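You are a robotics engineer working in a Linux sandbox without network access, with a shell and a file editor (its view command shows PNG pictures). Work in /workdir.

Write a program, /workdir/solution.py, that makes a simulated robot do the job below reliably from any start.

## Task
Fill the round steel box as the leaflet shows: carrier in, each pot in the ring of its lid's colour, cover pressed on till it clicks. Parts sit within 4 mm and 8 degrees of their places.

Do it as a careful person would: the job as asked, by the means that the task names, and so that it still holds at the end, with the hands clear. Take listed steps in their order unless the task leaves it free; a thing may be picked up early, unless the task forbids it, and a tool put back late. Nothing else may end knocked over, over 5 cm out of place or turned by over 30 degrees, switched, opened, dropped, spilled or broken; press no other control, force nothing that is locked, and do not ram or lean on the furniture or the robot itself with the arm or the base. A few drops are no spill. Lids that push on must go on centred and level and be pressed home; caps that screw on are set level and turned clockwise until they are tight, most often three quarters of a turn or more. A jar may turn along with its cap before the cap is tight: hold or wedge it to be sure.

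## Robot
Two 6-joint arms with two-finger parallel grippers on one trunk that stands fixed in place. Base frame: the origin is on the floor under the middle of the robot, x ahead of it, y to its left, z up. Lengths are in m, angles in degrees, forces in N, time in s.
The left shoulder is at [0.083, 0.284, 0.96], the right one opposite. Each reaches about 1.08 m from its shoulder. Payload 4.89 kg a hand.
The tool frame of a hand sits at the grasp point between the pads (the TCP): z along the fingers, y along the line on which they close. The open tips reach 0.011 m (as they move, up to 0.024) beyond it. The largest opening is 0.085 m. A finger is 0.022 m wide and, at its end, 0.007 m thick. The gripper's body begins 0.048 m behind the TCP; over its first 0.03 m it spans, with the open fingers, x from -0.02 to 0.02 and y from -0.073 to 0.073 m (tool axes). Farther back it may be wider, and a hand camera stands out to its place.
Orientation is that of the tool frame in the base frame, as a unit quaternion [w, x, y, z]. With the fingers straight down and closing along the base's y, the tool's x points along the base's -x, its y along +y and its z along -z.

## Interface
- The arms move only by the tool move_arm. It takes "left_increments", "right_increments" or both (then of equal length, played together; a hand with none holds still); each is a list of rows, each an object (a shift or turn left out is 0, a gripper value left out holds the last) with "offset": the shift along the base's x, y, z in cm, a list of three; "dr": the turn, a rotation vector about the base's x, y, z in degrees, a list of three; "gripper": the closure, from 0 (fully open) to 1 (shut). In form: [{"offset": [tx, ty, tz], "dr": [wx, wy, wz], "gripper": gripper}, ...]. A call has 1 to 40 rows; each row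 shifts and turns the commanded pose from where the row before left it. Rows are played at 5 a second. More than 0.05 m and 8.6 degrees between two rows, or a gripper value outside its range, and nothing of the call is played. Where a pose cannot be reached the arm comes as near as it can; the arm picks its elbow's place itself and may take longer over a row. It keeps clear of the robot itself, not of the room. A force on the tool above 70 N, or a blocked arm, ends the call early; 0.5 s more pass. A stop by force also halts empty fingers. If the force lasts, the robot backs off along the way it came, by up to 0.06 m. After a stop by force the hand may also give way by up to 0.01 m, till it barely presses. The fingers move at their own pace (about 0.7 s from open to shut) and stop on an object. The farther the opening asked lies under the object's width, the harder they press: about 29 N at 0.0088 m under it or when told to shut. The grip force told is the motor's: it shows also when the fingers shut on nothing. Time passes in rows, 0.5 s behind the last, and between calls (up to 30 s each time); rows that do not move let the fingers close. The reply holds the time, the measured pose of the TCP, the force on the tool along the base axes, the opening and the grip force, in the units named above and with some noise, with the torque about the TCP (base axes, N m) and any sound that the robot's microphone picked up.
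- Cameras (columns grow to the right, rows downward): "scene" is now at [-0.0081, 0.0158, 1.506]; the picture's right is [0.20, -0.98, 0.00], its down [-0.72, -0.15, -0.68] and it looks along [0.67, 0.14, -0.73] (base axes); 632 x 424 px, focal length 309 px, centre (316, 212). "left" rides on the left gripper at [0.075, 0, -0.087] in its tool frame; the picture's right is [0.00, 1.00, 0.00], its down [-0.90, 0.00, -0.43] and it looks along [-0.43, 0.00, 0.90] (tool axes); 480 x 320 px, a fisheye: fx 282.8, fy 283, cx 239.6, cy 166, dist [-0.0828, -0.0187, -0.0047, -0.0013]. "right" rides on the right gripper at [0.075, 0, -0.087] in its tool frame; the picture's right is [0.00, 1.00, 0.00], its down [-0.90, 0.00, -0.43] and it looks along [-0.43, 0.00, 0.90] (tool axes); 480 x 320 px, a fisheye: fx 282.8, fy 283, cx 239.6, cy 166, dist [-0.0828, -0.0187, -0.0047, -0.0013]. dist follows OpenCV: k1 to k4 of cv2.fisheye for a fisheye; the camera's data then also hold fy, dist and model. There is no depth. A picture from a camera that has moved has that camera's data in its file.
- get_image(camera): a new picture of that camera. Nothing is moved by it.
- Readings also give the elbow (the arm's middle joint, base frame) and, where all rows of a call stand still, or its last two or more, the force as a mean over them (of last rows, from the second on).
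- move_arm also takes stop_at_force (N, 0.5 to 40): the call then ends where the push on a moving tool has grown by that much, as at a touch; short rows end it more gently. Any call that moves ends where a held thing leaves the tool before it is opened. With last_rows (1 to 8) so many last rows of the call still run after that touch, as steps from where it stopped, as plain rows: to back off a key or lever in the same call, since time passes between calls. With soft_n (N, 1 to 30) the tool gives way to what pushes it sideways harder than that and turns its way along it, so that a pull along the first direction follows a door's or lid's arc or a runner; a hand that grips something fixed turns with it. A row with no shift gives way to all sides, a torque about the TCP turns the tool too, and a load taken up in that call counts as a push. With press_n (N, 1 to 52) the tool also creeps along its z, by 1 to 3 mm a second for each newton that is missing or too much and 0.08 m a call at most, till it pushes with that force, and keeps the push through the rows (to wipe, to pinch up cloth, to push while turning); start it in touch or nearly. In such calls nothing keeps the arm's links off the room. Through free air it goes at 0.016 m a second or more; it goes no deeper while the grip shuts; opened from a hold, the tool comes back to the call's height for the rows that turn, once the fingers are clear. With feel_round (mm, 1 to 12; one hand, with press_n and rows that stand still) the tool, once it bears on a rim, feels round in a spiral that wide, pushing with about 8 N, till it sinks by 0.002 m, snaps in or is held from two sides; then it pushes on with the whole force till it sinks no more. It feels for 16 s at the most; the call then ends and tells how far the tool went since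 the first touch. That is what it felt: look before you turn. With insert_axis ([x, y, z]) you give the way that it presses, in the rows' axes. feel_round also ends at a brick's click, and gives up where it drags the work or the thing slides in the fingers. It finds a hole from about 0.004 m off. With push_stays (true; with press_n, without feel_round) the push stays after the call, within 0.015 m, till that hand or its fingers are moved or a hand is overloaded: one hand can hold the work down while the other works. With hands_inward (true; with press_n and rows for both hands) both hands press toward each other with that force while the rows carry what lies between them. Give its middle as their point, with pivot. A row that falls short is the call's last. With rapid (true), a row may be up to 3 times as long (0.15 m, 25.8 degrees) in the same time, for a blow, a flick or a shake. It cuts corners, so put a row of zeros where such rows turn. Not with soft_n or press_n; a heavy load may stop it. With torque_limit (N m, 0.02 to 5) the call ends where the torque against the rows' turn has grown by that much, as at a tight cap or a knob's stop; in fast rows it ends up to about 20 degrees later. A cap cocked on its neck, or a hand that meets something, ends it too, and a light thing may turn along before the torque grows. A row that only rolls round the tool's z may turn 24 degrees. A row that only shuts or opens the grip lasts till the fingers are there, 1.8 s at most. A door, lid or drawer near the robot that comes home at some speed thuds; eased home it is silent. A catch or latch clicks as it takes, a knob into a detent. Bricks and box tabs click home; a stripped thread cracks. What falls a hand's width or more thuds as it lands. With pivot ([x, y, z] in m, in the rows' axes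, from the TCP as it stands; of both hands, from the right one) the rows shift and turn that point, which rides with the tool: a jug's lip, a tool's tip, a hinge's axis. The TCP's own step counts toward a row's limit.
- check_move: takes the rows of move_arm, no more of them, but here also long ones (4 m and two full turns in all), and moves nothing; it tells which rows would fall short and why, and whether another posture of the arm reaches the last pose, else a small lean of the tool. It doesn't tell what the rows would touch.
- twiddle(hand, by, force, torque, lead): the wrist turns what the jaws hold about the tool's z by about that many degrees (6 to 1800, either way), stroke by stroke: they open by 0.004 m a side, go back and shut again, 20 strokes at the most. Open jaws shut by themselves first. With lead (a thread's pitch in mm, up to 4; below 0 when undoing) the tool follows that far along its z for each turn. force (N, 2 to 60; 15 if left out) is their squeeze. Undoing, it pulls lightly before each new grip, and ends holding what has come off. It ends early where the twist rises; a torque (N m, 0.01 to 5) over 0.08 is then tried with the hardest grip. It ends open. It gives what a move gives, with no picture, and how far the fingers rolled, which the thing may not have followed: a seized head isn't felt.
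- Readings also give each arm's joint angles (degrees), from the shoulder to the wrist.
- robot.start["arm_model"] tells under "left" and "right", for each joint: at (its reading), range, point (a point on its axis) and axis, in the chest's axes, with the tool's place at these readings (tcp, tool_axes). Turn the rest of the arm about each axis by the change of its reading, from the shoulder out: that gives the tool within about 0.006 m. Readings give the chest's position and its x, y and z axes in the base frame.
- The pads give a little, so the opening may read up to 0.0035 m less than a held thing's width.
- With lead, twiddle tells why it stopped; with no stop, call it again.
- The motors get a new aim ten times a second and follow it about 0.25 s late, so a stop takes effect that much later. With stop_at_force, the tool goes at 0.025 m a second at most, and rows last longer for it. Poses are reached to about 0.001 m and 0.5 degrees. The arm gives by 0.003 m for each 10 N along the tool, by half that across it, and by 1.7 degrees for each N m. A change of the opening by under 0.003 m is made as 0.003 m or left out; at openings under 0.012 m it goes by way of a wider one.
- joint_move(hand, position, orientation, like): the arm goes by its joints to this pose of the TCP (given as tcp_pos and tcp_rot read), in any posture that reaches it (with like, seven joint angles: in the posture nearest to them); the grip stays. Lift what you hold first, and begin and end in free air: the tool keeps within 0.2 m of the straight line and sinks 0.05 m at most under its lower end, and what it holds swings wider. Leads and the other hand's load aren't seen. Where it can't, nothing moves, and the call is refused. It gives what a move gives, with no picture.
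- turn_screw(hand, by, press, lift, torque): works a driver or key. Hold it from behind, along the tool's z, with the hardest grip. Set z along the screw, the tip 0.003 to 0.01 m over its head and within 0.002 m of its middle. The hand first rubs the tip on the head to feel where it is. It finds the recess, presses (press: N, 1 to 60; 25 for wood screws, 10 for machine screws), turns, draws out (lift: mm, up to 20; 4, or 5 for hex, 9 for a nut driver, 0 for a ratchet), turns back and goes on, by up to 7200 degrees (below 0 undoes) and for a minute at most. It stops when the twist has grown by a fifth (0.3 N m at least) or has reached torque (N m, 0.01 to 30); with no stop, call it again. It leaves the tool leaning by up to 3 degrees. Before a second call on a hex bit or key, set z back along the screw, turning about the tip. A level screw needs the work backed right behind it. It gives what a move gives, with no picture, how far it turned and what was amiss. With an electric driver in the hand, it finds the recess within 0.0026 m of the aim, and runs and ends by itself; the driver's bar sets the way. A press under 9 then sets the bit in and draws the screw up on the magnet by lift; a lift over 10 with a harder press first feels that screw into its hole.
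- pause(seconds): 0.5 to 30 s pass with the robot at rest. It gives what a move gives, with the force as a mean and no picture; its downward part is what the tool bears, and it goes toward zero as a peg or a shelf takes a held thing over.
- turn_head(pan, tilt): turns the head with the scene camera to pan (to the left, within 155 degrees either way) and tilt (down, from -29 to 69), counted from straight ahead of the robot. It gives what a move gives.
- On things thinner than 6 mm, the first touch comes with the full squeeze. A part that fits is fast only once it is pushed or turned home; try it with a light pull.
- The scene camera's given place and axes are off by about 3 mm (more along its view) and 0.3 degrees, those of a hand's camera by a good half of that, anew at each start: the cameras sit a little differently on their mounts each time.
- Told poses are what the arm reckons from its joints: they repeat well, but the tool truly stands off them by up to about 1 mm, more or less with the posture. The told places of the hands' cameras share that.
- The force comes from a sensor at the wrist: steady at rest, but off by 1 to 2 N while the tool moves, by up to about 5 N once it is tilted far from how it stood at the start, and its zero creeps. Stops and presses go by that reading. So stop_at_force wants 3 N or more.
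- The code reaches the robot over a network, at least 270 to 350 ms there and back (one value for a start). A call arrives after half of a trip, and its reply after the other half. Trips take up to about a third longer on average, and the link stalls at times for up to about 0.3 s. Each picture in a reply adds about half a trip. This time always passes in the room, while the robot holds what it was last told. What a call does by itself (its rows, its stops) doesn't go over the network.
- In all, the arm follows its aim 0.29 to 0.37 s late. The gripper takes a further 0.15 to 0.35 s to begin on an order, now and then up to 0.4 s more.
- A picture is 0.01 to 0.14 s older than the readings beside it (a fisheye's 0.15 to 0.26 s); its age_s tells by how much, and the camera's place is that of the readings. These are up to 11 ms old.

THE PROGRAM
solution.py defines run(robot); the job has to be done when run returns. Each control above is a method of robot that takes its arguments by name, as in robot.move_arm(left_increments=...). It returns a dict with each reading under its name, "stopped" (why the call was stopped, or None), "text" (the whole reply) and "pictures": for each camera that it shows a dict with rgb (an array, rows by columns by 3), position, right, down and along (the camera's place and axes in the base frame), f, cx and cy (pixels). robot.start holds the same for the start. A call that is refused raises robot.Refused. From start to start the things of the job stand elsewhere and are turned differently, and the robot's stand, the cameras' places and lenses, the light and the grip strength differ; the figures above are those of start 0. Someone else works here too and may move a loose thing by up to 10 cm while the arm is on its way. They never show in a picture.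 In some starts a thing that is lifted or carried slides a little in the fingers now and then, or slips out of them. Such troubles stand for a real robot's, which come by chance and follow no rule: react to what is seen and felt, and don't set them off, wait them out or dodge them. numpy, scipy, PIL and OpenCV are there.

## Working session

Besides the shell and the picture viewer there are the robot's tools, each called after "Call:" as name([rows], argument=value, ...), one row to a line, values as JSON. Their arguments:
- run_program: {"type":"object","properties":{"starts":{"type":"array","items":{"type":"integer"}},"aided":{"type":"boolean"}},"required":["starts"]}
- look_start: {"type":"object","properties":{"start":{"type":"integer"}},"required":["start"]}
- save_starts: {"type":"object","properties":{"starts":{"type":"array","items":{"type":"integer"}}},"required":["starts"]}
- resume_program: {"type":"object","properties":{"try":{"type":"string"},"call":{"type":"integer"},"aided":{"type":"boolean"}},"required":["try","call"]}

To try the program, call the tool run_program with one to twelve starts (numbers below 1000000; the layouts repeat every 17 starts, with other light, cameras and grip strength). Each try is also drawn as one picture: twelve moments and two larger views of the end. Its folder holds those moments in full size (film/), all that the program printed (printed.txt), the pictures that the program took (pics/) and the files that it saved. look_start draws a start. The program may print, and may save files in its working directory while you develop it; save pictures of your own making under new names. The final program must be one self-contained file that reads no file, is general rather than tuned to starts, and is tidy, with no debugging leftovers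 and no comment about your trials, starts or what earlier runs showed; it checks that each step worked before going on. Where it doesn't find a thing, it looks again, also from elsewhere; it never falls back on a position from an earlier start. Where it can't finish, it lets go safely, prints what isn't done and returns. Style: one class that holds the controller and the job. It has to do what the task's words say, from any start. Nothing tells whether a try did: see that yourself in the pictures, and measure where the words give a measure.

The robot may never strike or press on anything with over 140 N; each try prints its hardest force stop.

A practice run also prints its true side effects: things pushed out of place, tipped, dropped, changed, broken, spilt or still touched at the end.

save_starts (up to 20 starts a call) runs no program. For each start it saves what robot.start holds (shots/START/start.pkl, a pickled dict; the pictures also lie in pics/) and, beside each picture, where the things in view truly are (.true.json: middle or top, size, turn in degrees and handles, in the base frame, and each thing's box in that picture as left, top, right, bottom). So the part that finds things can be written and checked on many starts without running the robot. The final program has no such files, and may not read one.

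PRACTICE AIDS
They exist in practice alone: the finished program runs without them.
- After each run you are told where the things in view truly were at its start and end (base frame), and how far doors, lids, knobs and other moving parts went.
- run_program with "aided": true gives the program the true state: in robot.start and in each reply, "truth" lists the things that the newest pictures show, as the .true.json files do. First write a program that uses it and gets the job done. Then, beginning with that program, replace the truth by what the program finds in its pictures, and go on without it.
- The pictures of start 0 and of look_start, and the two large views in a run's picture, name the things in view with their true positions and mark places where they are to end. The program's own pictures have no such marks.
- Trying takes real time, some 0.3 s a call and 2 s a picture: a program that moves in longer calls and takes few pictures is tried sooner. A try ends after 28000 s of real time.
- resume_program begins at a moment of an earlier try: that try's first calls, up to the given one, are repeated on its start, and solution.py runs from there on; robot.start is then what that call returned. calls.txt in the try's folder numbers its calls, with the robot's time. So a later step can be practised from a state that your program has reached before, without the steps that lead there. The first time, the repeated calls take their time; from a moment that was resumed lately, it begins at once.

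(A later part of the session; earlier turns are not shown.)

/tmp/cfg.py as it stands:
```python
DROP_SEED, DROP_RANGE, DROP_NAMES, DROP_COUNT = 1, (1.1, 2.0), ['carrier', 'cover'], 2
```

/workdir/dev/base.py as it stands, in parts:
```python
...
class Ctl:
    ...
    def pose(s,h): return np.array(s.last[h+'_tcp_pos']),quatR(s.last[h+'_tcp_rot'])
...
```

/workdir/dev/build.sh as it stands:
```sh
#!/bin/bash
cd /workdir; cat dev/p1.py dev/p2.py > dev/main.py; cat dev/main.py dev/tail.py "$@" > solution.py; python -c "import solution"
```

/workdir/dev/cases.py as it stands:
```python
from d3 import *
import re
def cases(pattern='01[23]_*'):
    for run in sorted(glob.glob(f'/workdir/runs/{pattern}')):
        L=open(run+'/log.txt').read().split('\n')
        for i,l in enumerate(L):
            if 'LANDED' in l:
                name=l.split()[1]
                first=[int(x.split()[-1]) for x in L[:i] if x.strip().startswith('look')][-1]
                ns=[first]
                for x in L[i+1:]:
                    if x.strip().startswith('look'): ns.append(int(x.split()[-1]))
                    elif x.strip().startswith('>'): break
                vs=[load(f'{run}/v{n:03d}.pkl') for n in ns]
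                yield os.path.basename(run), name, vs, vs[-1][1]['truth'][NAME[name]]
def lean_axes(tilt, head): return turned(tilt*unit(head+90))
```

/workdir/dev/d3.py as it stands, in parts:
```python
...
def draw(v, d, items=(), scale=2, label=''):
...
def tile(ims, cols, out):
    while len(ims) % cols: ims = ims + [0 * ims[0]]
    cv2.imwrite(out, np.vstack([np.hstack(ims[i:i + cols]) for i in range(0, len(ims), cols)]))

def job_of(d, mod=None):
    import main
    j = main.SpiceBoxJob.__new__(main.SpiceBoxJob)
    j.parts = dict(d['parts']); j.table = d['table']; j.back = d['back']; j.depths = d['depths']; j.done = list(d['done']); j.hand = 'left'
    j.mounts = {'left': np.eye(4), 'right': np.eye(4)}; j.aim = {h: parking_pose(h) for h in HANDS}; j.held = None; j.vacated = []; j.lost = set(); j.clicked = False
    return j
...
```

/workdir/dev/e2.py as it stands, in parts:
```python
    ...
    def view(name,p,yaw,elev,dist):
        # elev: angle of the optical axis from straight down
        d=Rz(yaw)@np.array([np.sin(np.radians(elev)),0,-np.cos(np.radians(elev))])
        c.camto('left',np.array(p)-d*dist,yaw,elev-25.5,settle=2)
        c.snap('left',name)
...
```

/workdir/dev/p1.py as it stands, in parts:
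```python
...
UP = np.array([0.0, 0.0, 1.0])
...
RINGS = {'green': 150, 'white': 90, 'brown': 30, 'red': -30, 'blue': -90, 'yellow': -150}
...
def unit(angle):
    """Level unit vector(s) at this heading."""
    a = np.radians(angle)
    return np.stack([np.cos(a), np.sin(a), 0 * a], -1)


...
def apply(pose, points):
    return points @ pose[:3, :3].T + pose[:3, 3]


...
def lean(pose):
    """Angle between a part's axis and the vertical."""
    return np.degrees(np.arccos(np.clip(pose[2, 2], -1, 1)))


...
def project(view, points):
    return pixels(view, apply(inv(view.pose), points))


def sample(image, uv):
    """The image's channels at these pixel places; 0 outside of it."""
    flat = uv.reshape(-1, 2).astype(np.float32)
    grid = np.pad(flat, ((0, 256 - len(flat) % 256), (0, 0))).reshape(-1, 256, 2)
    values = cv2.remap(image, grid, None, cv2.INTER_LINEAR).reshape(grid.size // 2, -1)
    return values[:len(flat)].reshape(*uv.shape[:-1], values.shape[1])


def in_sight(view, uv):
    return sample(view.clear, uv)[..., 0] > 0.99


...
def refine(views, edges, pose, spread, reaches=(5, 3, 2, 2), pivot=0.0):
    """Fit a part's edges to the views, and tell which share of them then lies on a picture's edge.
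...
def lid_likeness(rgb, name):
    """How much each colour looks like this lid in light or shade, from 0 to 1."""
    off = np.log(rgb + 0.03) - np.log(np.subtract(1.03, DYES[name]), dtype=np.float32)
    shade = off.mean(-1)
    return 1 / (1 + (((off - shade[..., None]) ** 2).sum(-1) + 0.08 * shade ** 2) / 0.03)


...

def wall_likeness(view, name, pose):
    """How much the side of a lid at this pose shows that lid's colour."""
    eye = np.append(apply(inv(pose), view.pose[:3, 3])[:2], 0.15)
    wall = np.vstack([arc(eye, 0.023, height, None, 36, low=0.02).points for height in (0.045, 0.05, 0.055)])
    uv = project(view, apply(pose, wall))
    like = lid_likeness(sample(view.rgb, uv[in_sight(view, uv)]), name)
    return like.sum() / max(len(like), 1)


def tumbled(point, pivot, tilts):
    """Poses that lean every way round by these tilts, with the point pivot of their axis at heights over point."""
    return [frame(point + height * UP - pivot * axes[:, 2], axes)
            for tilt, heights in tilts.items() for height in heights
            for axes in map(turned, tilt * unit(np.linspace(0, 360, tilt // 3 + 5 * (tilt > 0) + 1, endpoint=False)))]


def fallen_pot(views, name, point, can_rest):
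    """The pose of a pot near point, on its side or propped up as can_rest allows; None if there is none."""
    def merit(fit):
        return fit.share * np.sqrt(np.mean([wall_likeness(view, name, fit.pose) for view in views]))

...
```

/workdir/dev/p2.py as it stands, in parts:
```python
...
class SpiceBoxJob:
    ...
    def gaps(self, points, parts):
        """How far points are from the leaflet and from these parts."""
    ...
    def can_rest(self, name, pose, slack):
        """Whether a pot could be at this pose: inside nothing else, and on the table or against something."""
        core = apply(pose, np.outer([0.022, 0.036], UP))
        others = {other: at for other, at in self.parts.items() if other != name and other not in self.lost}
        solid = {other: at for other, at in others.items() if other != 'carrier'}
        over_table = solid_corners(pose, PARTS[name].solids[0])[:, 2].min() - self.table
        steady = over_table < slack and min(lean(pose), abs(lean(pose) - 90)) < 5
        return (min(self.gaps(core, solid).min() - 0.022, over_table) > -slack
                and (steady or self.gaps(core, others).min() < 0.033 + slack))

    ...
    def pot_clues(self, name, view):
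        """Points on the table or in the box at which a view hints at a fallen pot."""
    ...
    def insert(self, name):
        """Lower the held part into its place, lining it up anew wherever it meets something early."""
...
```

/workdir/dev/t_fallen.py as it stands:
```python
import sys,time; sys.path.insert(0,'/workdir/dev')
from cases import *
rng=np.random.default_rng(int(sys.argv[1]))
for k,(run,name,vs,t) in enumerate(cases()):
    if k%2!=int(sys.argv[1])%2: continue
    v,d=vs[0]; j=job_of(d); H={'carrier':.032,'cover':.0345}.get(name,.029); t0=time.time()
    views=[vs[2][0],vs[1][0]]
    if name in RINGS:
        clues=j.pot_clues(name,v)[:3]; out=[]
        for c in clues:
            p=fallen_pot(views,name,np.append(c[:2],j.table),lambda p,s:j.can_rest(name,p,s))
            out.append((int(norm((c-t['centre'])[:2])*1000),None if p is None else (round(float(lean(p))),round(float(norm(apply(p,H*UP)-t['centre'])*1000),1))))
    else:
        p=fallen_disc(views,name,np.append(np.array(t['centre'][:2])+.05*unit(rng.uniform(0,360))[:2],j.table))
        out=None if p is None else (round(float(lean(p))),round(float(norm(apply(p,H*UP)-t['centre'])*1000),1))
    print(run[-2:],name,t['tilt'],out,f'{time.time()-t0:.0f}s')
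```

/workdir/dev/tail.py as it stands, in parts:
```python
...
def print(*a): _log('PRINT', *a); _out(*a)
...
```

```bash
cd /workdir; cat > /tmp/v.py <<'E'
import sys,time; sys.path.insert(0,'/workdir/dev')
from cases import *
import p1
want={('18','white'):1,('21','green'):1,('23','green'):0,('24','white'):1,('22','green'):0}
ims=[]
for k,(run,name,vs,t) in enumerate(cases()):
    if (run[-2:],name) not in want or not run.startswith('012'): continue
    v,d=vs[0]; j=job_of(d); views=[vs[2][0],vs[1][0]]
    c=j.pot_clues(name,v)[want[run[-2:],name]]
    p=fallen_pot(views,name,np.append(c[:2],j.table),lambda p,s:j.can_rest(name,p,s))
    if p is None: p=fallen_pot(views,name,np.append(c[:2],j.table),lambda p,s:True)
    f=refine(views,pot_edges,p,[1e-5]*3,(2,))
    core=apply(p,np.outer([0.022,0.036],UP))
    print(run,name,t,'share',f.share,f.count,[round(wall_likeness(w,name,p),2) for w in views],lean(p),p[:3,3],{o:j.gaps(core,{o:q}).min().round(3) for o,q in j.parts.items()}, j.depths, core@unit(j.back))
    for w,dd in (vs[2],vs[1]):
        im=draw(w,dd,[(pot_edges,p,(255,0,255))],2)
        u=np.clip((project(w,core[:1])[0]*2).astype(int),[150,150],[810,490])
        ims.append(im[u[1]-150:u[1]+150,u[0]-150:u[0]+150])
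tile(ims,4,'/workdir/m0.png')
E
python /tmp/v.py
```

```text
012_start18 white {'name': 'cashew pot', 'centre': [0.616, 0.264, 0.763], 'size': [0.047, 0.047, 0.058], 'yaw': -44.0, 'tilt': 89, 'foot_top_z': [0.729, 0.797]} share 0.6739747344407153 103 [np.float32(0.0), np.float32(0.64)] 60.631570626493414 [0.717 0.084 0.765] {'carrier': np.float64(0.011), 'box': np.float64(0.019), 'cover': np.float64(0.066), 'yellow': np.float64(0.195), 'blue': np.float64(0.159), 'green': np.float64(0.09), 'red': np.float64(0.195), 'white': np.float64(0.123), 'brown': np.float64(0.168)} (np.float64(0.33487938586937116), np.float64(0.7468793858693713)) [0.564 0.565]
012_start21 green {'name': 'pistachio pot', 'centre': [0.626, 0.082, 0.794], 'size': [0.047, 0.047, 0.058], 'yaw': -71.0, 'tilt': 0, 'foot_top_z': [0.765, 0.823]} share 0.729067122301076 138 [np.float32(0.33), np.float32(0.39)] 21.194430167785466 [0.622 0.099 0.769] {'carrier': np.float64(0.024), 'box': np.float64(0.045), 'cover': np.float64(0.114), 'yellow': np.float64(0.173), 'green': np.float64(0.011), 'red': np.float64(0.157), 'white': np.float64(0.206), 'brown': np.float64(0.141), 'blue': np.float64(0.206)} (np.float64(0.27999096310529015), np.float64(0.6939909631052903)) [0.505 0.503]
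012_start22 green {'name': 'pistachio pot', 'centre': [0.794, -0.05, 0.763], 'size': [0.047, 0.047, 0.058], 'yaw': -107.0, 'tilt': 89, 'foot_top_z': [0.729, 0.797]} share 0.6585643710969266 303 [np.float32(0.57), np.float32(0.62)] 89.0 [ 0.765 -0.045  0.763] {'carrier': np.float64(0.164), 'box': np.float64(0.155), 'cover': np.float64(0.098), 'yellow': np.float64(0.198), 'white': np.float64(0.337), 'green': np.float64(0.162), 'red': np.float64(0.016), 'blue': np.float64(0.103), 'brown': np.float64(0.027)} (np.float64(0.43881240976172453), np.float64(0.8508124097617247)) [0.515 0.522]
012_start23 green {'name': 'pistachio pot', 'centre': [0.699, -0.114, 0.769], 'size': [0.047, 0.047, 0.058], 'yaw': -28.0, 'tilt': 0, 'foot_top_z': [0.74, 0.798]} share 0.7684492360346434 165 [np.float32(0.47), np.float32(0.45)] 38.992158040588116 [ 0.705 -0.084  0.751] {'carrier': np.float64(0.112), 'box': np.float64(0.104), 'cover': np.float64(0.032), 'yellow': np.float64(0.274), 'white': np.float64(0.283), 'red': np.float64(0.164), 'brown': np.float64(0.098), 'green': np.float64(0.016), 'blue': np.float64(0.125)} (np.float64(0.2830610343409329), np.float64(0.701061034340933)) [0.428 0.42 ]
012_start24 white {'name': 'cashew pot', 'centre': [0.589, 0.146, 0.763], 'size': [0.047, 0.047, 0.058], 'yaw': -82.0, 'tilt': 89, 'foot_top_z': [0.736, 0.79]} share 0.7969361935989455 53 [np.float32(0.0), np.float32(0.64)] 89.0 [0.829 0.091 0.764] {'carrier': np.float64(0.0), 'box': np.float64(0.019), 'cover': np.float64(0.078), 'blue': np.float64(0.188), 'green': np.float64(0.084), 'yellow': np.float64(0.101), 'white': np.float64(0.075), 'brown': np.float64(0.165), 'red': np.float64(0.193)} (np.float64(0.4256221048849772), np.float64(0.8316221048849773)) [0.646 0.646]
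```

View /workdir/m0.png

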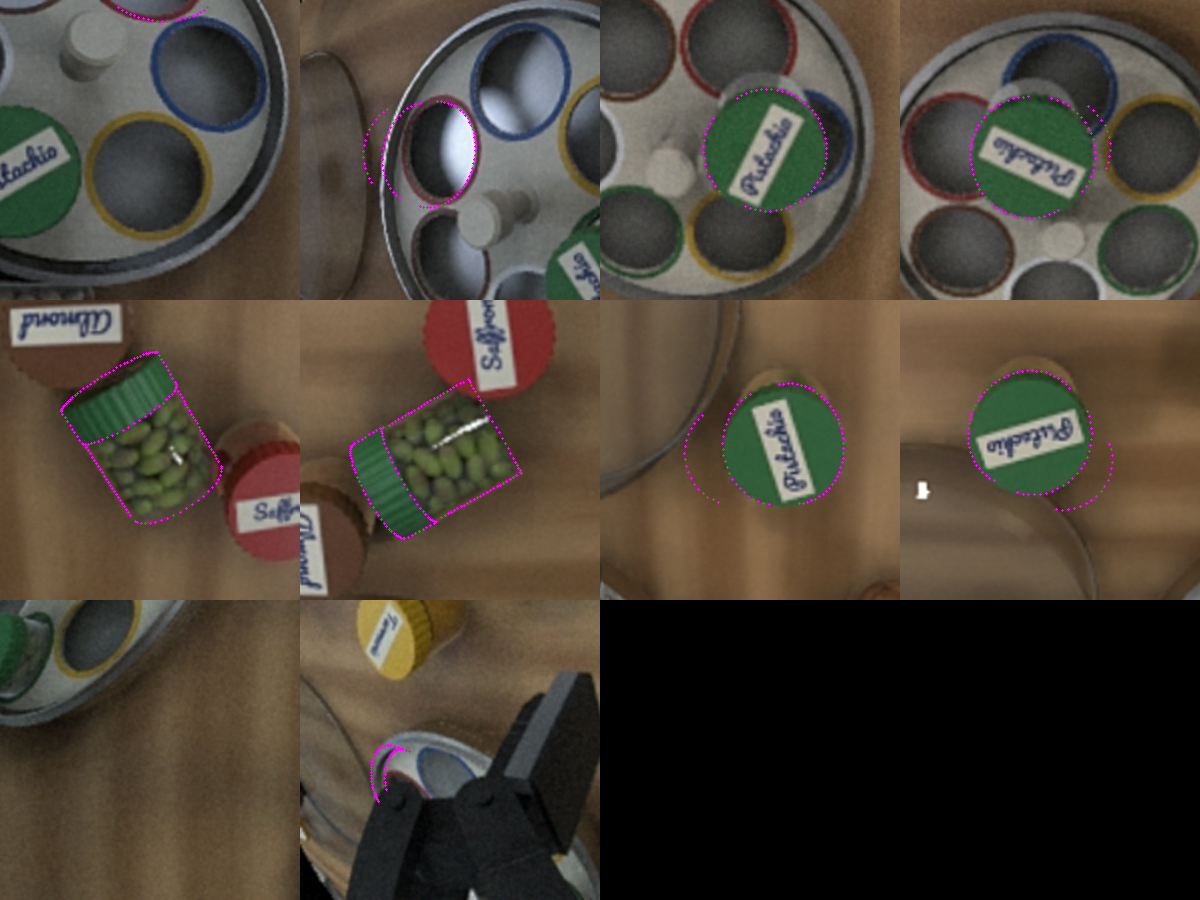

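```bash
cd /workdir; python - <<'E'
p1=open('dev/p1.py').read(); p2=open('dev/p2.py').read()
old=p1[p1.index('def wall_likeness('):p1.index('def tumbled(')]
new='''def lid_match(view, name, pose):
    """How much of what would show of a lid at this pose has that lid's colour."""
    out = unit(np.arange(0, 360, 10))
    points = np.vstack([0.023 * out + height * UP for height in (0.045, 0.05, 0.055)] + [0.02 * out + 0.058 * UP])
    normals = np.vstack([out, out, out, 0 * out + UP])
    uv = project(view, apply(pose, points))
    facing = np.maximum(((apply(inv(pose), view.pose[:3, 3]) - points) * normals).sum(1), 0) * in_sight(view, uv)
    return facing @ lid_likeness(sample(view.rgb, uv), name) / max(facing.sum(), 1)


'''
p1=p1.replace(old,new)
p1=p1.replace("np.sqrt(np.mean([wall_likeness(view, name, fit.pose) for view in views]))","np.prod([lid_match(view, name, fit.pose) for view in views]) ** 0.25")
p1=p1.replace("wall_likeness","lid_match")
p2=p2.replace("solid = {other: at for other, at in others.items() if other != 'carrier'}","solid = {other: at for other, at in others.items() if other == 'box' or other in RINGS and other in self.done}")
open('dev/p1.py','w').write(p1); open('dev/p2.py','w').write(p2)
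E
dev/build.sh; (python dev/t_fallen.py 0 > /tmp/o0 2>&1 &  python dev/t_fallen.py 1 > /tmp/o1 2>&1; wait); cat /tmp/o0 /tmp/o1 | grep -vE "cover|carrier"
```

```text
17 white 0 [(146, None), (162, None), (12, (0, 0.8))] 18s
18 white 89 [(10, (89, 0.9)), (176, (61, 182.0)), (145, None)] 19s
21 green 0 [(9, (0, 1.1)), (41, (21, 7.1)), (248, None)] 18s
23 green 0 [(3, (0, 0.7)), (184, None), (140, None)] 18s
24 white 89 [(406, None), (319, None), (337, None)] 12s
26 green 89 [(17, (89, 0.9)), (175, None), (194, None)] 17s
17 brown 0 [(13, (1, 0.4)), (94, None), (340, None)] 18s
20 green 89 [(17, (89, 0.6)), (227, None), (276, None)] 16s
22 green 89 [(6, (89, 2.4)), (227, None), (172, None)] 17s
23 brown 89 [(13, (89, 1.0)), (233, None), (183, None)] 18s
25 green 89 [(17, (89, 1.1)), (36, (89, 1.1)), (112, None)] 19s
27 green 67 [(15, (65, 5.3)), (40, None), (182, None)] 18s
```

```bash
cd /workdir; echo "DROP_SEED, DROP_RANGE, DROP_NAMES, DROP_COUNT = 0, (0.7, 2.0), list(RINGS), 2" > /tmp/cfg.py; dev/build.sh /tmp/cfg.py dev/hook_drop.py; cat > dev/ev.sh <<'E'
#!/bin/bash
for r in /workdir/runs/$1*; do echo "== $(basename $r)"; grep -E "TRUTH|  ! |Trouble|Stopped|Not done|ASIDE|SHORT|> find|left the tool|Traceback|DROP|spot_fallen|PRINT" $r/log.txt | sed -e 's/np.float64//g' -e 's/^ *//' -e 's/(([0-9.]*), ([0-9.]*))//' -e 's/\[(0[^]]*\]//' | cut -c1-${2:-130} | uniq | grep -v "^> find box" ; done
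E
```

```text
(no output)
```

Call:
run_program(starts=[43,44,45,46,47,48], aided=true)

```text
start 43: the program ran to its end; ended at 499 s after 248 calls; force stops 0; side effects: none; picture: runs/015_start43/film.png
truly, at the start (base frame, m): round steel box middle [0.716, 0.059, 0.757], turned -45.0 degrees; pot carrier middle [0.556, 0.221, 0.772], turned -24.0 degrees; almond pot middle [0.416, 0.056, 0.769], turned 172.0 degrees; cashew pot middle [0.647, -0.078, 0.769], turned 21.0 degrees; pistachio pot middle [0.678, -0.198, 0.769], turned 42.0 degrees; turmeric pot middle [0.467, -0.031, 0.769], turned -144.0 degrees; cardamom pot middle [0.763, -0.246, 0.769], turned 62.0 degrees; saffron pot middle [0.562, -0.02, 0.769], turned 161.0 degrees; clear cover middle [0.836, -0.123, 0.774], turned -135.0 degrees; leaflet middle [0.851, 0.253, 0.873], turned -44.0 degrees; red gift box left front ear middle [0.94, -0.439, 0.741], turned to -0.0 degrees (shut 90.0, open 0.0); red gift box left inner wall middle [0.941, -0.315, 0.741], turned to 0.0 degrees (shut 90.0, open 0.0); red gift box left wall top middle [0.967, -0.341, 0.741], turned to 0.0 degrees (shut 90.0, open 0.0); red gift box left outer wall middle [0.994, -0.367, 0.741], turned to -0.0 degrees (shut 90.0, open 0.0); red gift box front wall middle [1.017, -0.518, 0.741], turned to 0.0 degrees (shut 90.0, open 0.0)
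truly, at the end (base frame, m): round steel box middle [0.716, 0.059, 0.757], turned -45.0 degrees; pot carrier middle [0.717, 0.059, 0.776], turned -45.0 degrees; almond pot middle [0.77, 0.044, 0.773], turned 87.0 degrees; cashew pot middle [0.756, 0.098, 0.773], turned -4.0 degrees; pistachio pot middle [0.702, 0.113, 0.773], turned 126.0 degrees; turmeric pot middle [0.662, 0.073, 0.773], turned -130.0 degrees; cardamom pot middle [0.677, 0.019, 0.773], turned 42.0 degrees; saffron pot middle [0.731, 0.005, 0.773], turned -149.0 degrees; clear cover middle [0.716, 0.059, 0.802], turned -135.0 degrees
truly, parts that move: red gift box left front ear turns from 90 (shut) to 0 (open) degrees: -0 at the start, -0 to -0 on the way, -0 at the end; red gift box left inner wall turns from 90 (shut) to 0 (open) degrees: 0 at the start, 0 to 0 on the way, 0 at the end; red gift box left wall top turns from 90 (shut) to 0 (open) degrees: 0 at the start, 0 to 0 on the way, 0 at the end; red gift box left outer wall turns from 90 (shut) to 0 (open) degrees: -0 at the start, -0 to -0 on the way, -0 at the end; red gift box front wall turns from 90 (shut) to 0 (open) degrees: 0 at the start, 0 to 0 on the way, 0 at the end; red gift box left back ear turns from 90 (shut) to 0 (open) degrees: 0 at the start, 0 to 0 on the way, 0 at the end; red gift box left lid wing turns from 90 (shut) to 0 (open) degrees: 0 at the start, 0 to 0 on the way, 0 at the end
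Trouble: green slipped out of the fingers.
Trouble: red slipped out of the fingers.
The box is filled and its cover is on.

start 44: the program ran to its end; ended at 498 s after 242 calls; force stops 0; side effects: none; picture: runs/015_start44/film.png
truly, at the start (base frame, m): round steel box middle [0.873, 0.134, 0.757], turned -48.0 degrees; pot carrier middle [0.707, 0.276, 0.772], turned -32.0 degrees; almond pot middle [0.629, -0.008, 0.769], turned -164.0 degrees; cashew pot middle [0.598, 0.163, 0.769], turned -13.0 degrees; pistachio pot middle [0.791, -0.022, 0.769], turned -78.0 degrees; turmeric pot middle [0.578, 0.079, 0.769], turned -44.0 degrees; cardamom pot middle [0.806, -0.163, 0.769], turned -54.0 degrees; saffron pot middle [0.662, 0.1, 0.769], turned -32.0 degrees; clear cover middle [0.978, -0.085, 0.774], turned -49.0 degrees
truly, at the end (base frame, m): round steel box middle [0.873, 0.134, 0.757], turned -48.0 degrees; pot carrier middle [0.873, 0.135, 0.776], turned -45.0 degrees; almond pot middle [0.927, 0.12, 0.773], turned 111.0 degrees; cashew pot middle [0.913, 0.175, 0.773], turned -46.0 degrees; pistachio pot middle [0.858, 0.189, 0.773], turned -38.0 degrees; turmeric pot middle [0.819, 0.149, 0.773], turned -34.0 degrees; cardamom pot middle [0.834, 0.095, 0.773], turned -96.0 degrees; saffron pot middle [0.889, 0.081, 0.773], turned -3.0 degrees; clear cover middle [0.873, 0.134, 0.802], turned -119.0 degrees
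truly, parts that move: red gift box left inner wall turns from 90 (shut) to 0 (open) degrees: 0 at the start, 0 to 0 on the way, 0 at the end; red gift box left wall top turns from 90 (shut) to 0 (open) degrees: 0 at the start, 0 to 0 on the way, 0 at the end; red gift box left front ear turns from 90 (shut) to 0 (open) degrees: -0 at the start, -0 to -0 on the way, -0 at the end; red gift box left outer wall turns from 90 (shut) to 0 (open) degrees: -0 at the start, -0 to -0 on the way, -0 at the end; red gift box left back ear turns from 90 (shut) to 0 (open) degrees: 0 at the start, 0 to 0 on the way, 0 at the end; red gift box left lid wing turns from 90 (shut) to 0 (open) degrees: 0 at the start, 0 to 0 on the way, 0 at the end
Trouble: white slipped out of the fingers.
Trouble: blue slipped out of the fingers.
The box is filled and its cover is on.

start 45: the program ran to its end; ended at 617 s after 286 calls; force stops 0; side effects: none; picture: runs/015_start45/film.png
truly, at the start (base frame, m): round steel box middle [0.716, 0.2, 0.757], turned -45.0 degrees; pot carrier middle [0.564, 0.377, 0.772], turned -29.0 degrees; almond pot middle [0.613, 0.031, 0.769], turned 65.0 degrees; cashew pot middle [0.384, 0.24, 0.769], turned 23.0 degrees; pistachio pot middle [0.677, -0.066, 0.769], turned -58.0 degrees; turmeric pot middle [0.539, 0.173, 0.769], turned 128.0 degrees; cardamom pot middle [0.753, -0.113, 0.769], turned -73.0 degrees; saffron pot middle [0.476, 0.107, 0.769], turned 15.0 degrees; clear cover middle [0.857, 0.034, 0.774], turned -49.0 degrees; leaflet middle [0.885, 0.369, 0.873], turned -45.0 degrees
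truly, at the end (base frame, m): round steel box middle [0.716, 0.2, 0.757], turned -45.0 degrees; pot carrier middle [0.718, 0.199, 0.776], turned -46.0 degrees; almond pot middle [0.772, 0.183, 0.773], turned -15.0 degrees; cashew pot middle [0.758, 0.238, 0.773], turned 81.0 degrees; pistachio pot middle [0.703, 0.254, 0.773], turned -19.0 degrees; turmeric pot middle [0.664, 0.214, 0.773], turned 142.0 degrees; cardamom pot middle [0.679, 0.159, 0.773], turned -93.0 degrees; saffron pot middle [0.732, 0.144, 0.773], turned 104.0 degrees; clear cover middle [0.716, 0.2, 0.802], turned -50.0 degrees
truly, parts that move: red gift box left inner wall turns from 90 (shut) to 0 (open) degrees: 0 at the start, 0 to 0 on the way, 0 at the end; red gift box left wall top turns from 90 (shut) to 0 (open) degrees: 0 at the start, 0 to 0 on the way, 0 at the end; red gift box left outer wall turns from 90 (shut) to 0 (open) degrees: -0 at the start, -0 to -0 on the way, -0 at the end; red gift box left front ear turns from 90 (shut) to 0 (open) degrees: -0 at the start, -0 to -0 on the way, -0 at the end; red gift box left back ear turns from 90 (shut) to 0 (open) degrees: 0 at the start, 0 to 0 on the way, 0 at the end; red gift box left lid wing turns from 90 (shut) to 0 (open) degrees: 0 at the start, 0 to 0 on the way, 0 at the end; red gift box front wall turns from 90 (shut) to 0 (open) degrees: 0 at the start, 0 to 0 on the way, 0 at the end
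Trouble: white slipped out of the fingers.
Trouble: red slipped out of the fingers.
Trouble: red is not between the fingers.
The box is filled and its cover is on.

start 46: the program ran to its end; ended at 3290 s after 1151 calls; force stops 0; side effects: none; picture: runs/015_start46/film.png
truly, at the start (base frame, m): round steel box middle [0.752, 0.094, 0.757], turned -45.0 degrees; pot carrier middle [0.578, 0.228, 0.772], turned -14.0 degrees; almond pot middle [0.768, -0.117, 0.769], turned -73.0 degrees; cashew pot middle [0.611, 0.014, 0.769], turned 152.0 degrees; pistachio pot middle [0.696, -0.053, 0.769], turned -14.0 degrees; turmeric pot middle [0.444, 0.112, 0.769], turned -67.0 degrees; cardamom pot middle [0.866, -0.25, 0.769], turned -42.0 degrees; saffron pot middle [0.632, -0.131, 0.769], turned -98.0 degrees; clear cover middle [0.92, -0.045, 0.774], turned -52.0 degrees; leaflet middle [0.92, 0.263, 0.873], turned -45.0 degrees; red gift box left inner wall middle [0.977, -0.279, 0.741], turned to 0.0 degrees (shut 90.0, open 0.0); red gift box left front ear middle [0.975, -0.403, 0.741], turned to -0.0 degrees (shut 90.0, open 0.0); red gift box left wall top middle [1.003, -0.305, 0.741], turned to 0.0 degrees (shut 90.0, open 0.0); red gift box left outer wall middle [1.029, -0.332, 0.741], turned to -0.0 degrees (shut 90.0, open 0.0)
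truly, at the end (base frame, m): round steel box middle [0.752, 0.094, 0.757], turned -45.0 degrees; pot carrier middle [0.752, 0.094, 0.776], turned -45.0 degrees; almond pot middle [0.807, 0.079, 0.773], turned -167.0 degrees; cashew pot middle [0.792, 0.134, 0.773], turned 126.0 degrees; pistachio pot middle [0.738, 0.148, 0.773], turned 51.0 degrees; turmeric pot middle [0.698, 0.108, 0.773], turned -52.0 degrees; cardamom pot middle [0.714, 0.054, 0.773], turned -92.0 degrees; saffron pot middle [0.708, -0.141, 0.769], turned 48.0 degrees; clear cover middle [0.92, -0.045, 0.774], turned -52.0 degrees
truly, parts that move: red gift box left inner wall turns from 90 (shut) to 0 (open) degrees: 0 at the start, 0 to 0 on the way, 0 at the end; red gift box left front ear turns from 90 (shut) to 0 (open) degrees: -0 at the start, -0 to -0 on the way, -0 at the end; red gift box left wall top turns from 90 (shut) to 0 (open) degrees: 0 at the start, 0 to 0 on the way, 0 at the end; red gift box left outer wall turns from 90 (shut) to 0 (open) degrees: -0 at the start, -0 to -0 on the way, -0 at the end; red gift box left back ear turns from 90 (shut) to 0 (open) degrees: 0 at the start, 0 to 0 on the way, 0 at the end; red gift box left lid wing turns from 90 (shut) to 0 (open) degrees: 0 at the start, 0 to 0 on the way, 0 at the end; red gift box front wall turns from 90 (shut) to 0 (open) degrees: 0 at the start, 0 to 0 on the way, 0 at the end; red gift box back wall turns from 90 (shut) to 0 (open) degrees: -0 at the start, -0 to -0 on the way, -0 at the end
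Trouble: green slipped out of the fingers.
Trouble: red slipped out of the fingers.
Trouble: red was not found.
Trouble: red was not found.
Trouble: red was not found.
Trouble: red was not found.
Trouble: red was not found.
Trouble: red was not found.
Trouble: red was not found.
Trouble: red was not found.
Trouble: red was not found.
Trouble: red was not found.
Trouble: red was not found.
Not done: red, cover.

start 47: the program ran to its end; ended at 607 s after 292 calls; force stops 0; side effects: none; picture: runs/015_start47/film.png
truly, at the start (base frame, m): round steel box middle [0.783, 0.123, 0.757], turned -46.0 degrees; pot carrier middle [0.64, 0.276, 0.772], turned -25.0 degrees; almond pot middle [0.687, -0.007, 0.769], turned -40.0 degrees; cashew pot middle [0.503, 0.172, 0.769], turned 159.0 degrees; pistachio pot middle [0.763, -0.103, 0.769], turned -20.0 degrees; turmeric pot middle [0.585, 0.118, 0.769], turned -46.0 degrees; cardamom pot middle [0.858, -0.161, 0.769], turned -42.0 degrees; saffron pot middle [0.608, 0.045, 0.769], turned -60.0 degrees; clear cover middle [0.957, -0.013, 0.774], turned -44.0 degrees; leaflet middle [0.956, 0.298, 0.873], turned -45.0 degrees
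truly, at the end (base frame, m): round steel box middle [0.782, 0.123, 0.757], turned -46.0 degrees; pot carrier middle [0.783, 0.123, 0.776], turned -44.0 degrees; almond pot middle [0.836, 0.109, 0.773], turned -120.0 degrees; cashew pot middle [0.822, 0.164, 0.773], turned 141.0 degrees; pistachio pot middle [0.767, 0.177, 0.773], turned 7.0 degrees; turmeric pot middle [0.728, 0.137, 0.773], turned -36.0 degrees; cardamom pot middle [0.744, 0.083, 0.773], turned -128.0 degrees; saffron pot middle [0.797, 0.07, 0.773], turned -30.0 degrees; clear cover middle [0.782, 0.123, 0.802], turned -78.0 degrees
truly, parts that move: red gift box left inner wall turns from 90 (shut) to 0 (open) degrees: 0 at the start, 0 to 0 on the way, 0 at the end; red gift box left wall top turns from 90 (shut) to 0 (open) degrees: 0 at the start, 0 to 0 on the way, 0 at the end; red gift box left front ear turns from 90 (shut) to 0 (open) degrees: -0 at the start, -0 to -0 on the way, -0 at the end; red gift box left outer wall turns from 90 (shut) to 0 (open) degrees: -0 at the start, -0 to -0 on the way, -0 at the end; red gift box left back ear turns from 90 (shut) to 0 (open) degrees: 0 at the start, 0 to 0 on the way, 0 at the end; red gift box left lid wing turns from 90 (shut) to 0 (open) degrees: 0 at the start, 0 to 0 on the way, 0 at the end; red gift box front wall turns from 90 (shut) to 0 (open) degrees: 0 at the start, 0 to 0 on the way, 0 at the end
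Trouble: green is not between the fingers.
Trouble: green slipped out of the fingers.
Trouble: blue slipped out of the fingers.
The box is filled and its cover is on.

start 48: the program ran to its end; ended at 665 s after 298 calls; force stops 0; side effects: none; picture: runs/015_start48/film.png
truly, at the start (base frame, m): round steel box middle [0.787, 0.13, 0.757], turned -45.0 degrees; pot carrier middle [0.635, 0.281, 0.772], turned -32.0 degrees; almond pot middle [0.662, 0.042, 0.769], turned -51.0 degrees; cashew pot middle [0.526, 0.157, 0.769], turned 21.0 degrees; pistachio pot middle [0.606, -0.01, 0.769], turned 16.0 degrees; turmeric pot middle [0.597, 0.1, 0.769], turned -60.0 degrees; cardamom pot middle [0.913, -0.234, 0.769], turned -174.0 degrees; saffron pot middle [0.774, -0.088, 0.769], turned -80.0 degrees; clear cover middle [0.945, -0.004, 0.774], turned -44.0 degrees; leaflet middle [0.945, 0.299, 0.873], turned -43.0 degrees
truly, at the end (base frame, m): round steel box middle [0.787, 0.13, 0.757], turned -45.0 degrees; pot carrier middle [0.787, 0.129, 0.776], turned -45.0 degrees; almond pot middle [0.842, 0.114, 0.773], turned -54.0 degrees; cashew pot middle [0.828, 0.169, 0.773], turned 25.0 degrees; pistachio pot middle [0.773, 0.183, 0.773], turned 56.0 degrees; turmeric pot middle [0.734, 0.144, 0.773], turned -45.0 degrees; cardamom pot middle [0.747, 0.09, 0.773], turned 98.0 degrees; saffron pot middle [0.802, 0.076, 0.773], turned -46.0 degrees; clear cover middle [0.787, 0.13, 0.802], turned -39.0 degrees
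truly, parts that move: red gift box left inner wall turns from 90 (shut) to 0 (open) degrees: 0 at the start, 0 to 0 on the way, 0 at the end; red gift box left wall top turns from 90 (shut) to 0 (open) degrees: 0 at the start, 0 to 0 on the way, 0 at the end; red gift box left outer wall turns from 90 (shut) to 0 (open) degrees: -0 at the start, -0 to -0 on the way, -0 at the end; red gift box left front ear turns from 90 (shut) to 0 (open) degrees: -0 at the start, -0 to -0 on the way, -0 at the end; red gift box left back ear turns from 90 (shut) to 0 (open) degrees: 0 at the start, 0 to 0 on the way, 0 at the end; red gift box front wall turns from 90 (shut) to 0 (open) degrees: 0 at the start, 0 to 0 on the way, 0 at the end; red gift box left lid wing turns from 90 (shut) to 0 (open) degrees: 0 at the start, 0 to 0 on the way, 0 at the end
Trouble: white slipped out of the fingers.
Trouble: brown slipped out of the fingers.
Trouble: blue slipped out of the fingers.
The box is filled and its cover is on.
```

```bash
cd /workdir; for r in 43 44 45 47 48; do dev/ev.sh 015_start$r; done; dev/ev.sh 015_start46 | head -50
```

```text
== 015_start43
DROPS {'red': 0.8359336901364831, 'green': 1.7301071125193572}
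FAKE DROP green 2 9
PRINT Trouble: green slipped out of the fingers.
> find green
spot_fallen green True  err [ 0.5 -0.2  0.1] lean 0.4/0 5.6s
plan green left [17  0  0] [41  0  0] ASIDE 0.068 0.2s
plan green left [22  0  0] [41  0  0] ASIDE 0.068 0.2s
FAKE DROP red 1 4
PRINT Trouble: red slipped out of the fingers.
> find red
spot_fallen red True  err [ 0.3 -0.   0.8] lean 89.0/89 5.8s
plan red left [84 34  0] [ 96 -55   0] ASIDE 0.068 0.4s
plan red left [84 34  0] [ 96 -55   0] ASIDE 0.068 0.3s
PRINT The box is filled and its cover is on.
== 015_start44
DROPS {'blue': 1.967851490021448, 'white': 0.8135678542149337}
> find white
spot_fallen white False  err [209.9 177.4   0.7] lean 0.0/0 6.3s
spot_fallen white False  err [209.9 177.4   0.7] lean 0.0/0 4.7s
FAKE DROP white 1 4
PRINT Trouble: white slipped out of the fingers.
> find white
FAKE DROP blue 2 10
PRINT Trouble: blue slipped out of the fingers.
> find blue
spot_fallen blue True  err [-0.4  0.6 -0.3] lean 64.4/65 5.0s
plan blue left [ 86   0 -30] [58 60  0] ASIDE 0.057 0.7s
plan blue left [ 82 -15 -26] [53 45  0] ASIDE 0.057 0.6s
plan blue left [ 80 -20 -27] [53 40  0] ASIDE 0.057 0.6s
PRINT The box is filled and its cover is on.
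== 015_start45
DROPS {'red': 0.81081213391301, 'white': 1.9031047971441883}
FAKE DROP white 2 13
PRINT Trouble: white slipped out of the fingers.
> find white
spot_fallen white False  err [ 94.5  32.9 -13.9] lean 0.0/67 6.2s
spot_fallen white False  err [ 94.5  32.9 -13.9] lean 0.0/67 6.0s
spot_fallen white False  err [ 94.5  32.9 -13.9] lean 0.0/67 5.9s
spot_fallen white False  err [ 94.5  32.9 -13.9] lean 0.0/67 6.0s
spot_fallen white False  err [ 94.5  32.9 -13.9] lean 0.0/67 6.4s
spot_fallen white False  err [ 94.5  32.9 -13.9] lean 0.0/67 6.5s
spot_fallen white False  err [ 94.5  32.9 -13.9] lean 0.0/67 6.1s
spot_fallen white True  err [-0.2 -1.  -0.2] lean 66.1/67 5.8s
plan white left [65 16  9] [ 96 -50   0] ASIDE 0.068 0.3s
FAKE DROP red 1 4
PRINT Trouble: red slipped out of the fingers.
> find red
spot_fallen red True  err [ 0.3 -0.6  0.4] lean 89.0/89 4.9s
plan red left [-44  49  -6] [  6 -40   0] ASIDE 0.068 0.3s
plan red left [-44  48  -6] [  6 -40   0] ASIDE 0.068 0.3s
TRUTH saffron pot [0.564, 0.377, 0.769] -> [0.493, 0.336, 0.769] 70.0 0
! take red RuntimeError('red is not between the fingers') 
PRINT Trouble: red is not between the fingers.
PRINT The box is filled and its cover is on.
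== 015_start47
DROPS {'blue': 0.7642215992675478, 'green': 1.3869935725791112}
TRUTH pistachio pot [0.763, -0.103, 0.769] -> [0.851, -0.096, 0.769] -20.0 0
! take green RuntimeError('green is not between the fingers') 
PRINT Trouble: green is not between the fingers.
> find green
FAKE DROP green 2 4
PRINT Trouble: green slipped out of the fingers.
> find green
spot_fallen green True  err [0.  0.2 0.4] lean 89.0/89 6.0s
plan green left [21  9 -1] [-45  -1   0] ASIDE 0.072 1.5s
plan green left [21  4 -1] [-45  -1   0] ASIDE 0.072 1.5s
TRUTH pistachio pot [0.64, 0.277, 0.763] -> [0.636, 0.281, 0.763] -46.0 89
plan green left [45 25  1] [105 -65   0] ASIDE 0.068 0.4s
> find green
spot_fallen green True  err [-0.5 -0.7  0.4] lean 89.0/89 5.5s
plan green left [46 24 -2] [105 -65   0] ASIDE 0.068 0.4s
FAKE DROP blue 1 3
PRINT Trouble: blue slipped out of the fingers.
> find blue
spot_fallen blue True  err [-1.7  0.6  0.4] lean 89.0/89 4.5s
plan blue right [21 39  4] [-50 -50   0] ASIDE 0.068 0.3s
PRINT The box is filled and its cover is on.
== 015_start48
DROPS {'blue': 0.961968603344032, 'brown': 0.9808660495536202}
135.1 l 14  [0.6081, 0.1594, 0.8819] F [0.0, -0.9, 0.1] w 0.018 stopped in row 4 (left hand): the held thing left the tool; the co
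PRINT Trouble: white slipped out of the fingers.
> find white
spot_fallen white False  err [125.1 -11.6   6.2] lean 0.0/89 6.1s
spot_fallen white True  err [-0.7 -0.6  0.5] lean 89.0/89 5.6s
plan white left [-6 49 -4] [ 23 -40   0] ASIDE 0.068 0.4s
plan white left [-6 48 -4] [ 23 -40   0] ASIDE 0.068 0.4s
TRUTH cashew pot [0.634, 0.28, 0.77] -> [0.634, 0.279, 0.769] 50.0 0
FAKE DROP brown 1 4
PRINT Trouble: brown slipped out of the fingers.
> find brown
spot_fallen brown False  err [-68.3  53.3   6.2] lean 0.0/89 6.2s
spot_fallen brown False  err [-68.3  53.3   6.2] lean 0.0/89 5.5s
spot_fallen brown True  err [ 0.4 -0.2  0.5] lean 89.0/89 4.8s
plan brown right [-39 -29  -2] [50 60  0] ASIDE 0.068 0.3s
plan brown right [-39 -29  -2] [50 60  0] ASIDE 0.068 0.4s
FAKE DROP blue 1 4
PRINT Trouble: blue slipped out of the fingers.
> find blue
spot_fallen blue True  err [-0.3  0.1  0.5] lean 89.0/89 4.7s
plan blue right [17 34  4] [-50 -55   0] ASIDE 0.068 0.3s
plan blue right [16 34  4] [-50 -55   0] ASIDE 0.068 0.3s
PRINT The box is filled and its cover is on.
== 015_start46
DROPS {'red': 1.7737589273566485, 'green': 1.1109550545243687}
FAKE DROP green 2 0
TRUTH almond pot [0.768, -0.117, 0.769] -> [0.781, -0.131, 0.769] -82.0 0
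PRINT Trouble: green slipped out of the fingers.
> find green
spot_fallen green True  err [ 1.8 -0.2  0.5] lean 89.0/89 5.9s
plan green right [-48 -29   4] [26 60  0] ASIDE 0.068 0.4s
plan green right [-47 -34   5] [26 55  0] ASIDE 0.068 0.4s
FAKE DROP red 2 6
PRINT Trouble: red slipped out of the fingers.
> find red
spot_fallen red False  err [ 44.1 160.7   0.2] lean 0.0/180 4.2s
spot_fallen red False  err [ 44.1 160.7   0.2] lean 0.0/180 4.6s
spot_fallen red False  err [ 44.1 160.7   0.2] lean 0.0/180 4.5s
spot_fallen red False  err [ 44.1 160.7   0.2] lean 0.0/180 4.9s
spot_fallen red False  err [ 44.1 160.7   0.2] lean 0.0/180 4.6s
spot_fallen red False  err [ 44.1 160.7   0.2] lean 0.0/180 4.7s
spot_fallen red False  err [ 44.1 160.7   0.2] lean 0.0/180 4.5s
spot_fallen red False  err [ 44.1 160.7   0.2] lean 0.0/180 4.2s
spot_fallen red False  err [ 44.1 160.7   0.2] lean 0.0/180 4.4s
! spot_fallen red RuntimeError('no camera gets there') []
spot_fallen red False  err [ 44.1 160.7   0.2] lean 0.0/180 4.6s
spot_fallen red False  err [ 44.1 160.7   0.2] lean 0.0/180 5.4s
! find red RuntimeError('red was not found') 
! approach red RuntimeError('red was not found') 
PRINT Trouble: red was not found.
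> find red
spot_fallen red False  err [ 44.1 160.7   0.2] lean 0.0/180 5.1s
spot_fallen red False  err [ 44.1 160.7   0.2] lean 0.0/180 5.4s
spot_fallen red False  err [ 44.1 160.7   0.2] lean 0.0/180 4.6s
spot_fallen red False  err [ 44.1 160.7   0.2] lean 0.0/180 5.3s
spot_fallen red False  err [ 44.1 160.7   0.2] lean 0.0/180 3.9s
spot_fallen red False  err [ 44.1 160.7   0.2] lean 0.0/180 4.1s
spot_fallen red False  err [ 44.1 160.7   0.2] lean 0.0/180 3.8s
spot_fallen red False  err [ 44.1 160.7   0.2] lean 0.0/180 4.1s
spot_fallen red False  err [ 44.1 160.7   0.2] lean 0.0/180 4.2s
spot_fallen red False  err [ 44.1 160.7   0.2] lean 0.0/180 4.7s
spot_fallen red False  err [ 44.1 160.7   0.2] lean 0.0/180 4.5s
spot_fallen red False  err [ 44.1 160.7   0.2] lean 0.0/180 4.9s
spot_fallen red False  err [ 44.1 160.7   0.2] lean 0.0/180 5.3s
! find red RuntimeError('red was not found') 
! approach red RuntimeError('red was not found') 
PRINT Trouble: red was not found.
> find red
spot_fallen red False  err [ 44.1 160.7   0.2] lean 0.0/180 4.5s
spot_fallen red False  err [ 44.1 160.7   0.2] lean 0.0/180 5.1s
spot_fallen red False  err [ 44.1 160.7   0.2] lean 0.0/180 4.4s
spot_fallen red False  err [ 44.1 160.7   0.2] lean 0.0/180 4.5s
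spot_fallen red False  err [ 44.1 160.7   0.2] lean 0.0/180 3.8s
```

```bash
cd /workdir; grep -n -A14 "FAKE DROP red" runs/015_start46/log.txt | cut -c1-150 | head -40; echo; grep -n -B22 -A30 "> find white" runs/015_start44/log.txt | cut -c1-150 | head -75;  grep -n "note_pots" runs/015_start44/log.txt | head -4
```

```text
283:FAKE DROP red 2 6
284-   314.4 r 9  [0.752, 0.0199, 0.8758] F [0.1, -0.9, 0.7] w 0.0636   
285-   316.2 r 1  [0.7521, 0.0197, 0.876] F [0.4, -0.9, 0.9] w 0.0   
286- ! fit_part red RuntimeError('red slipped out of the fingers') [(0.91, 83), (0.96, 163)]
287-PRINT Trouble: red slipped out of the fingers.
288- > inspect
289-   318.4 r 6  [0.7328, 0.0737, 0.8952] F [0.4, 0.1, 1.2] w 0.0851   
290-   look 52
291-   confirm box True [(0.98, 106)] err [ 0.8 -0.2  0.2] lean 0.0/0 0.0s
292-   confirm carrier True [(1.0, 147)] err [ 1.4 -0.7 -0. ] lean 0.0/0 0.0s
293-   confirm green True [(0.73, 92)] err [ 0.9 -0.4 -0. ] lean 0.0/0 0.0s
294-   confirm white True [(0.66, 100)] err [ 1.6 -0.5 -0. ] lean 0.0/0 0.0s
295-   confirm brown True [(0.72, 93)] err [ 0.7 -0.4 -0. ] lean 0.0/0 0.0s
296- DONE ['carrier', 'green', 'white', 'brown']
297- > fit_part red

94-     103.7 l 2  [0.8581, 0.1887, 0.8261] F [0.3, 0.3, -0.7] w 0.0466   
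95-     107.6 l 14 4 [0.8576, 0.1887, 0.8034] F [0.0, -0.5, -0.1] w 0.0466   
96-     110.2 l 11 4 [0.8576, 0.1887, 0.7989] F [0.4, -0.2, 1.1] w 0.0466 stopped in row 9 (left hand): the force on the tool changed by as much as w 
97-   > let_go
98-     111.9 l 1  [0.8576, 0.1887, 0.7989] F [0.4, -0.1, 0.7] w 0.0551   
99-     113.9 l 5  [0.8573, 0.1888, 0.8656] F [0.0, -0.3, 0.3] w 0.0551   
100- > inspect
101-   116.2 l 6  [0.8795, 0.1496, 0.8971] F [-0.5, -0.4, 0.8] w 0.0851   
102-   look 21
103-   confirm box True [(0.97, 160)] err [-0.3 -0.1  0.7] lean 0.0/0 0.0s
104-   confirm carrier True [(1.0, 252)] err [-0.4 -0.7  0.5] lean 0.0/0 0.0s
105-   confirm green True [(0.85, 79)] err [-0.1  0.   0.5] lean 0.0/0 0.0s
106- DONE ['carrier', 'green']
107- > fit_part white
108-   > approach white
109-     plan white left [45  0  0] [20  0  0]  0.068 0.2s
110-     119.5 l 7  [0.8073, 0.3406, 0.8651] F [0.4, -0.1, 0.0] w 0.0684   
111-     look 22
112-     note_pots []   0.2s
113-     confirm white False [(0.34, 79)] err [209.9 177.4   0.7] lean 0.0/0 0.0s
114-       note_pots []   0.2s
115-     spot white False [(0.39, 113), (0.45, 83), (0.38, 72)] err [209.9 177.4   0.7] lean 0.0/0 0.2s
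116:     > find white
117-       122.2 l 4  [0.7892, 0.3213, 0.9504] F [-0.1, -0.2, 0.5] w 0.0851   
118-       look 23
119-         note_pots []   0.4s
120-       spot white False [(0.42, 83), (0.46, 100), (0.41, 82)] err [209.9 177.4   0.7] lean 0.0/0 0.4s
121-         126.9 l 14  [0.8257, 0.1313, 0.9077] F [0.8, 0.0, 0.1] w 0.0851   
122-         look 24
123-         131.9 l 17  [0.792, 0.141, 0.9069] F [0.5, -0.3, -0.1] w 0.0851   
124-         look 25
125-       spot_fallen white False [(0.26, 279), (0.33, 268), (0.34, 272)] err [209.9 177.4   0.7] lean 0.0/0 6.3s
126-         142.1 l 12  [0.8449, 0.3361, 0.8776] F [0.2, -0.5, -0.1] w 0.0851   
127-         look 26
128-         146.1 l 12  [0.8236, 0.3499, 0.8777] F [0.5, -0.2, 0.3] w 0.0851   
129-         look 27
130-       spot_fallen white False [(0.33, 251), (0.36, 262), (0.31, 270)] err [209.9 177.4   0.7] lean 0.0/0 4.7s
131-       155.8 l 18  [0.8273, 0.3209, 0.951] F [0.7, 0.0, 0.1] w 0.0851   
132-       look 28
133-         note_pots ['white']   0.4s
134-       spot white True [(0.41, 86), (0.32, 71), (0.35, 83)] err [-1.5 -1.   0.7] lean 0.0/0 0.4s
135-       160.5 l 14  [0.5971, 0.1613, 0.8786] F [-0.6, -0.6, 0.8] w 0.0851   
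136-       look 29
137-         note_pots ['white']   0.1s
138-       spot white True [(0.29, 82), (0.34, 72), (0.29, 80)] err [-0.  -0.5  0.7] lean 0.0/0 0.1s
139-     plan white left [45  0  0] [20  0  0]  0.068 0.2s
140-     163.0 l 3  [0.5983, 0.1619, 0.8648] F [0.0, -0.1, -0.1] w 0.0684   
141-     look 30
142-     note_pots ['white', 'red', 'yellow']   0.2s
143-     plan white left [45  0  0] [20  0  0]  0.068 0.2s
144-   > take white
145-     165.5 l 3  [0.5986, 0.1616, 0.8299] F [0.2, -0.8, -0.1] w 0.0684   
146-     168.6 l 10 5 [0.5985, 0.1621, 0.7949] F [-0.2, 0.0, 0.2] w 0.0684   
147-     look 31
148-     confirm white True [(0.85, 95)] err [ 0.4 -0.4  0.7] lean 0.0/0 0.0s
149-     171.6 l 1  [0.5985, 0.1621, 0.7952] F [-0.2, 0.0, 0.4] w 0.0466   
150-     look 32
151-FAKE DROP white 1 4
152-   174.6 l 7  [0.5986, 0.1619, 0.8831] F [0.3, -0.3, -0.4] w 0.0633   
153-   176.7 l 1  [0.5986, 0.1619, 0.883] F [0.3, -0.2, -0.4] w 0.0   
154- ! fit_part white RuntimeError('white slipped out of the fingers') [(0.88, 83), (0.94, 162)]
155-PRINT Trouble: white slipped out of the fingers.
156- > inspect
157-   179.7 l 10  [0.8798, 0.1499, 0.8972] F [-0.6, -0.3, 1.5] w 0.0847   
158-   look 33
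159-   confirm box True [(0.96, 160)] err [-0.2  0.2  0.7] lean 0.0/0 0.0s
160-   confirm carrier True [(1.0, 252)] err [-0.4 -0.5  0.5] lean 0.0/0 0.0s
161-   confirm green True [(0.82, 79)] err [-0.1  0.2  0.5] lean 0.0/0 0.0s
162- DONE ['carrier', 'green']
163- > fit_part white
164-   > approach white
165:     > find white
166-       183.3 l 10  [0.5807, 0.1438, 0.9503] F [-0.4, -0.2, 0.7] w 0.0847   
167-       look 34
168-         note_pots ['white', 'yellow', 'red', 'brown']   0.4s
24: note_pots ['white', 'red', 'green', 'yellow', 'brown']   0.4s
27: note_pots ['blue', 'green', 'red']   0.5s
40:     note_pots ['white']   0.2s
75:     note_pots ['green', 'red']   0.2s
```

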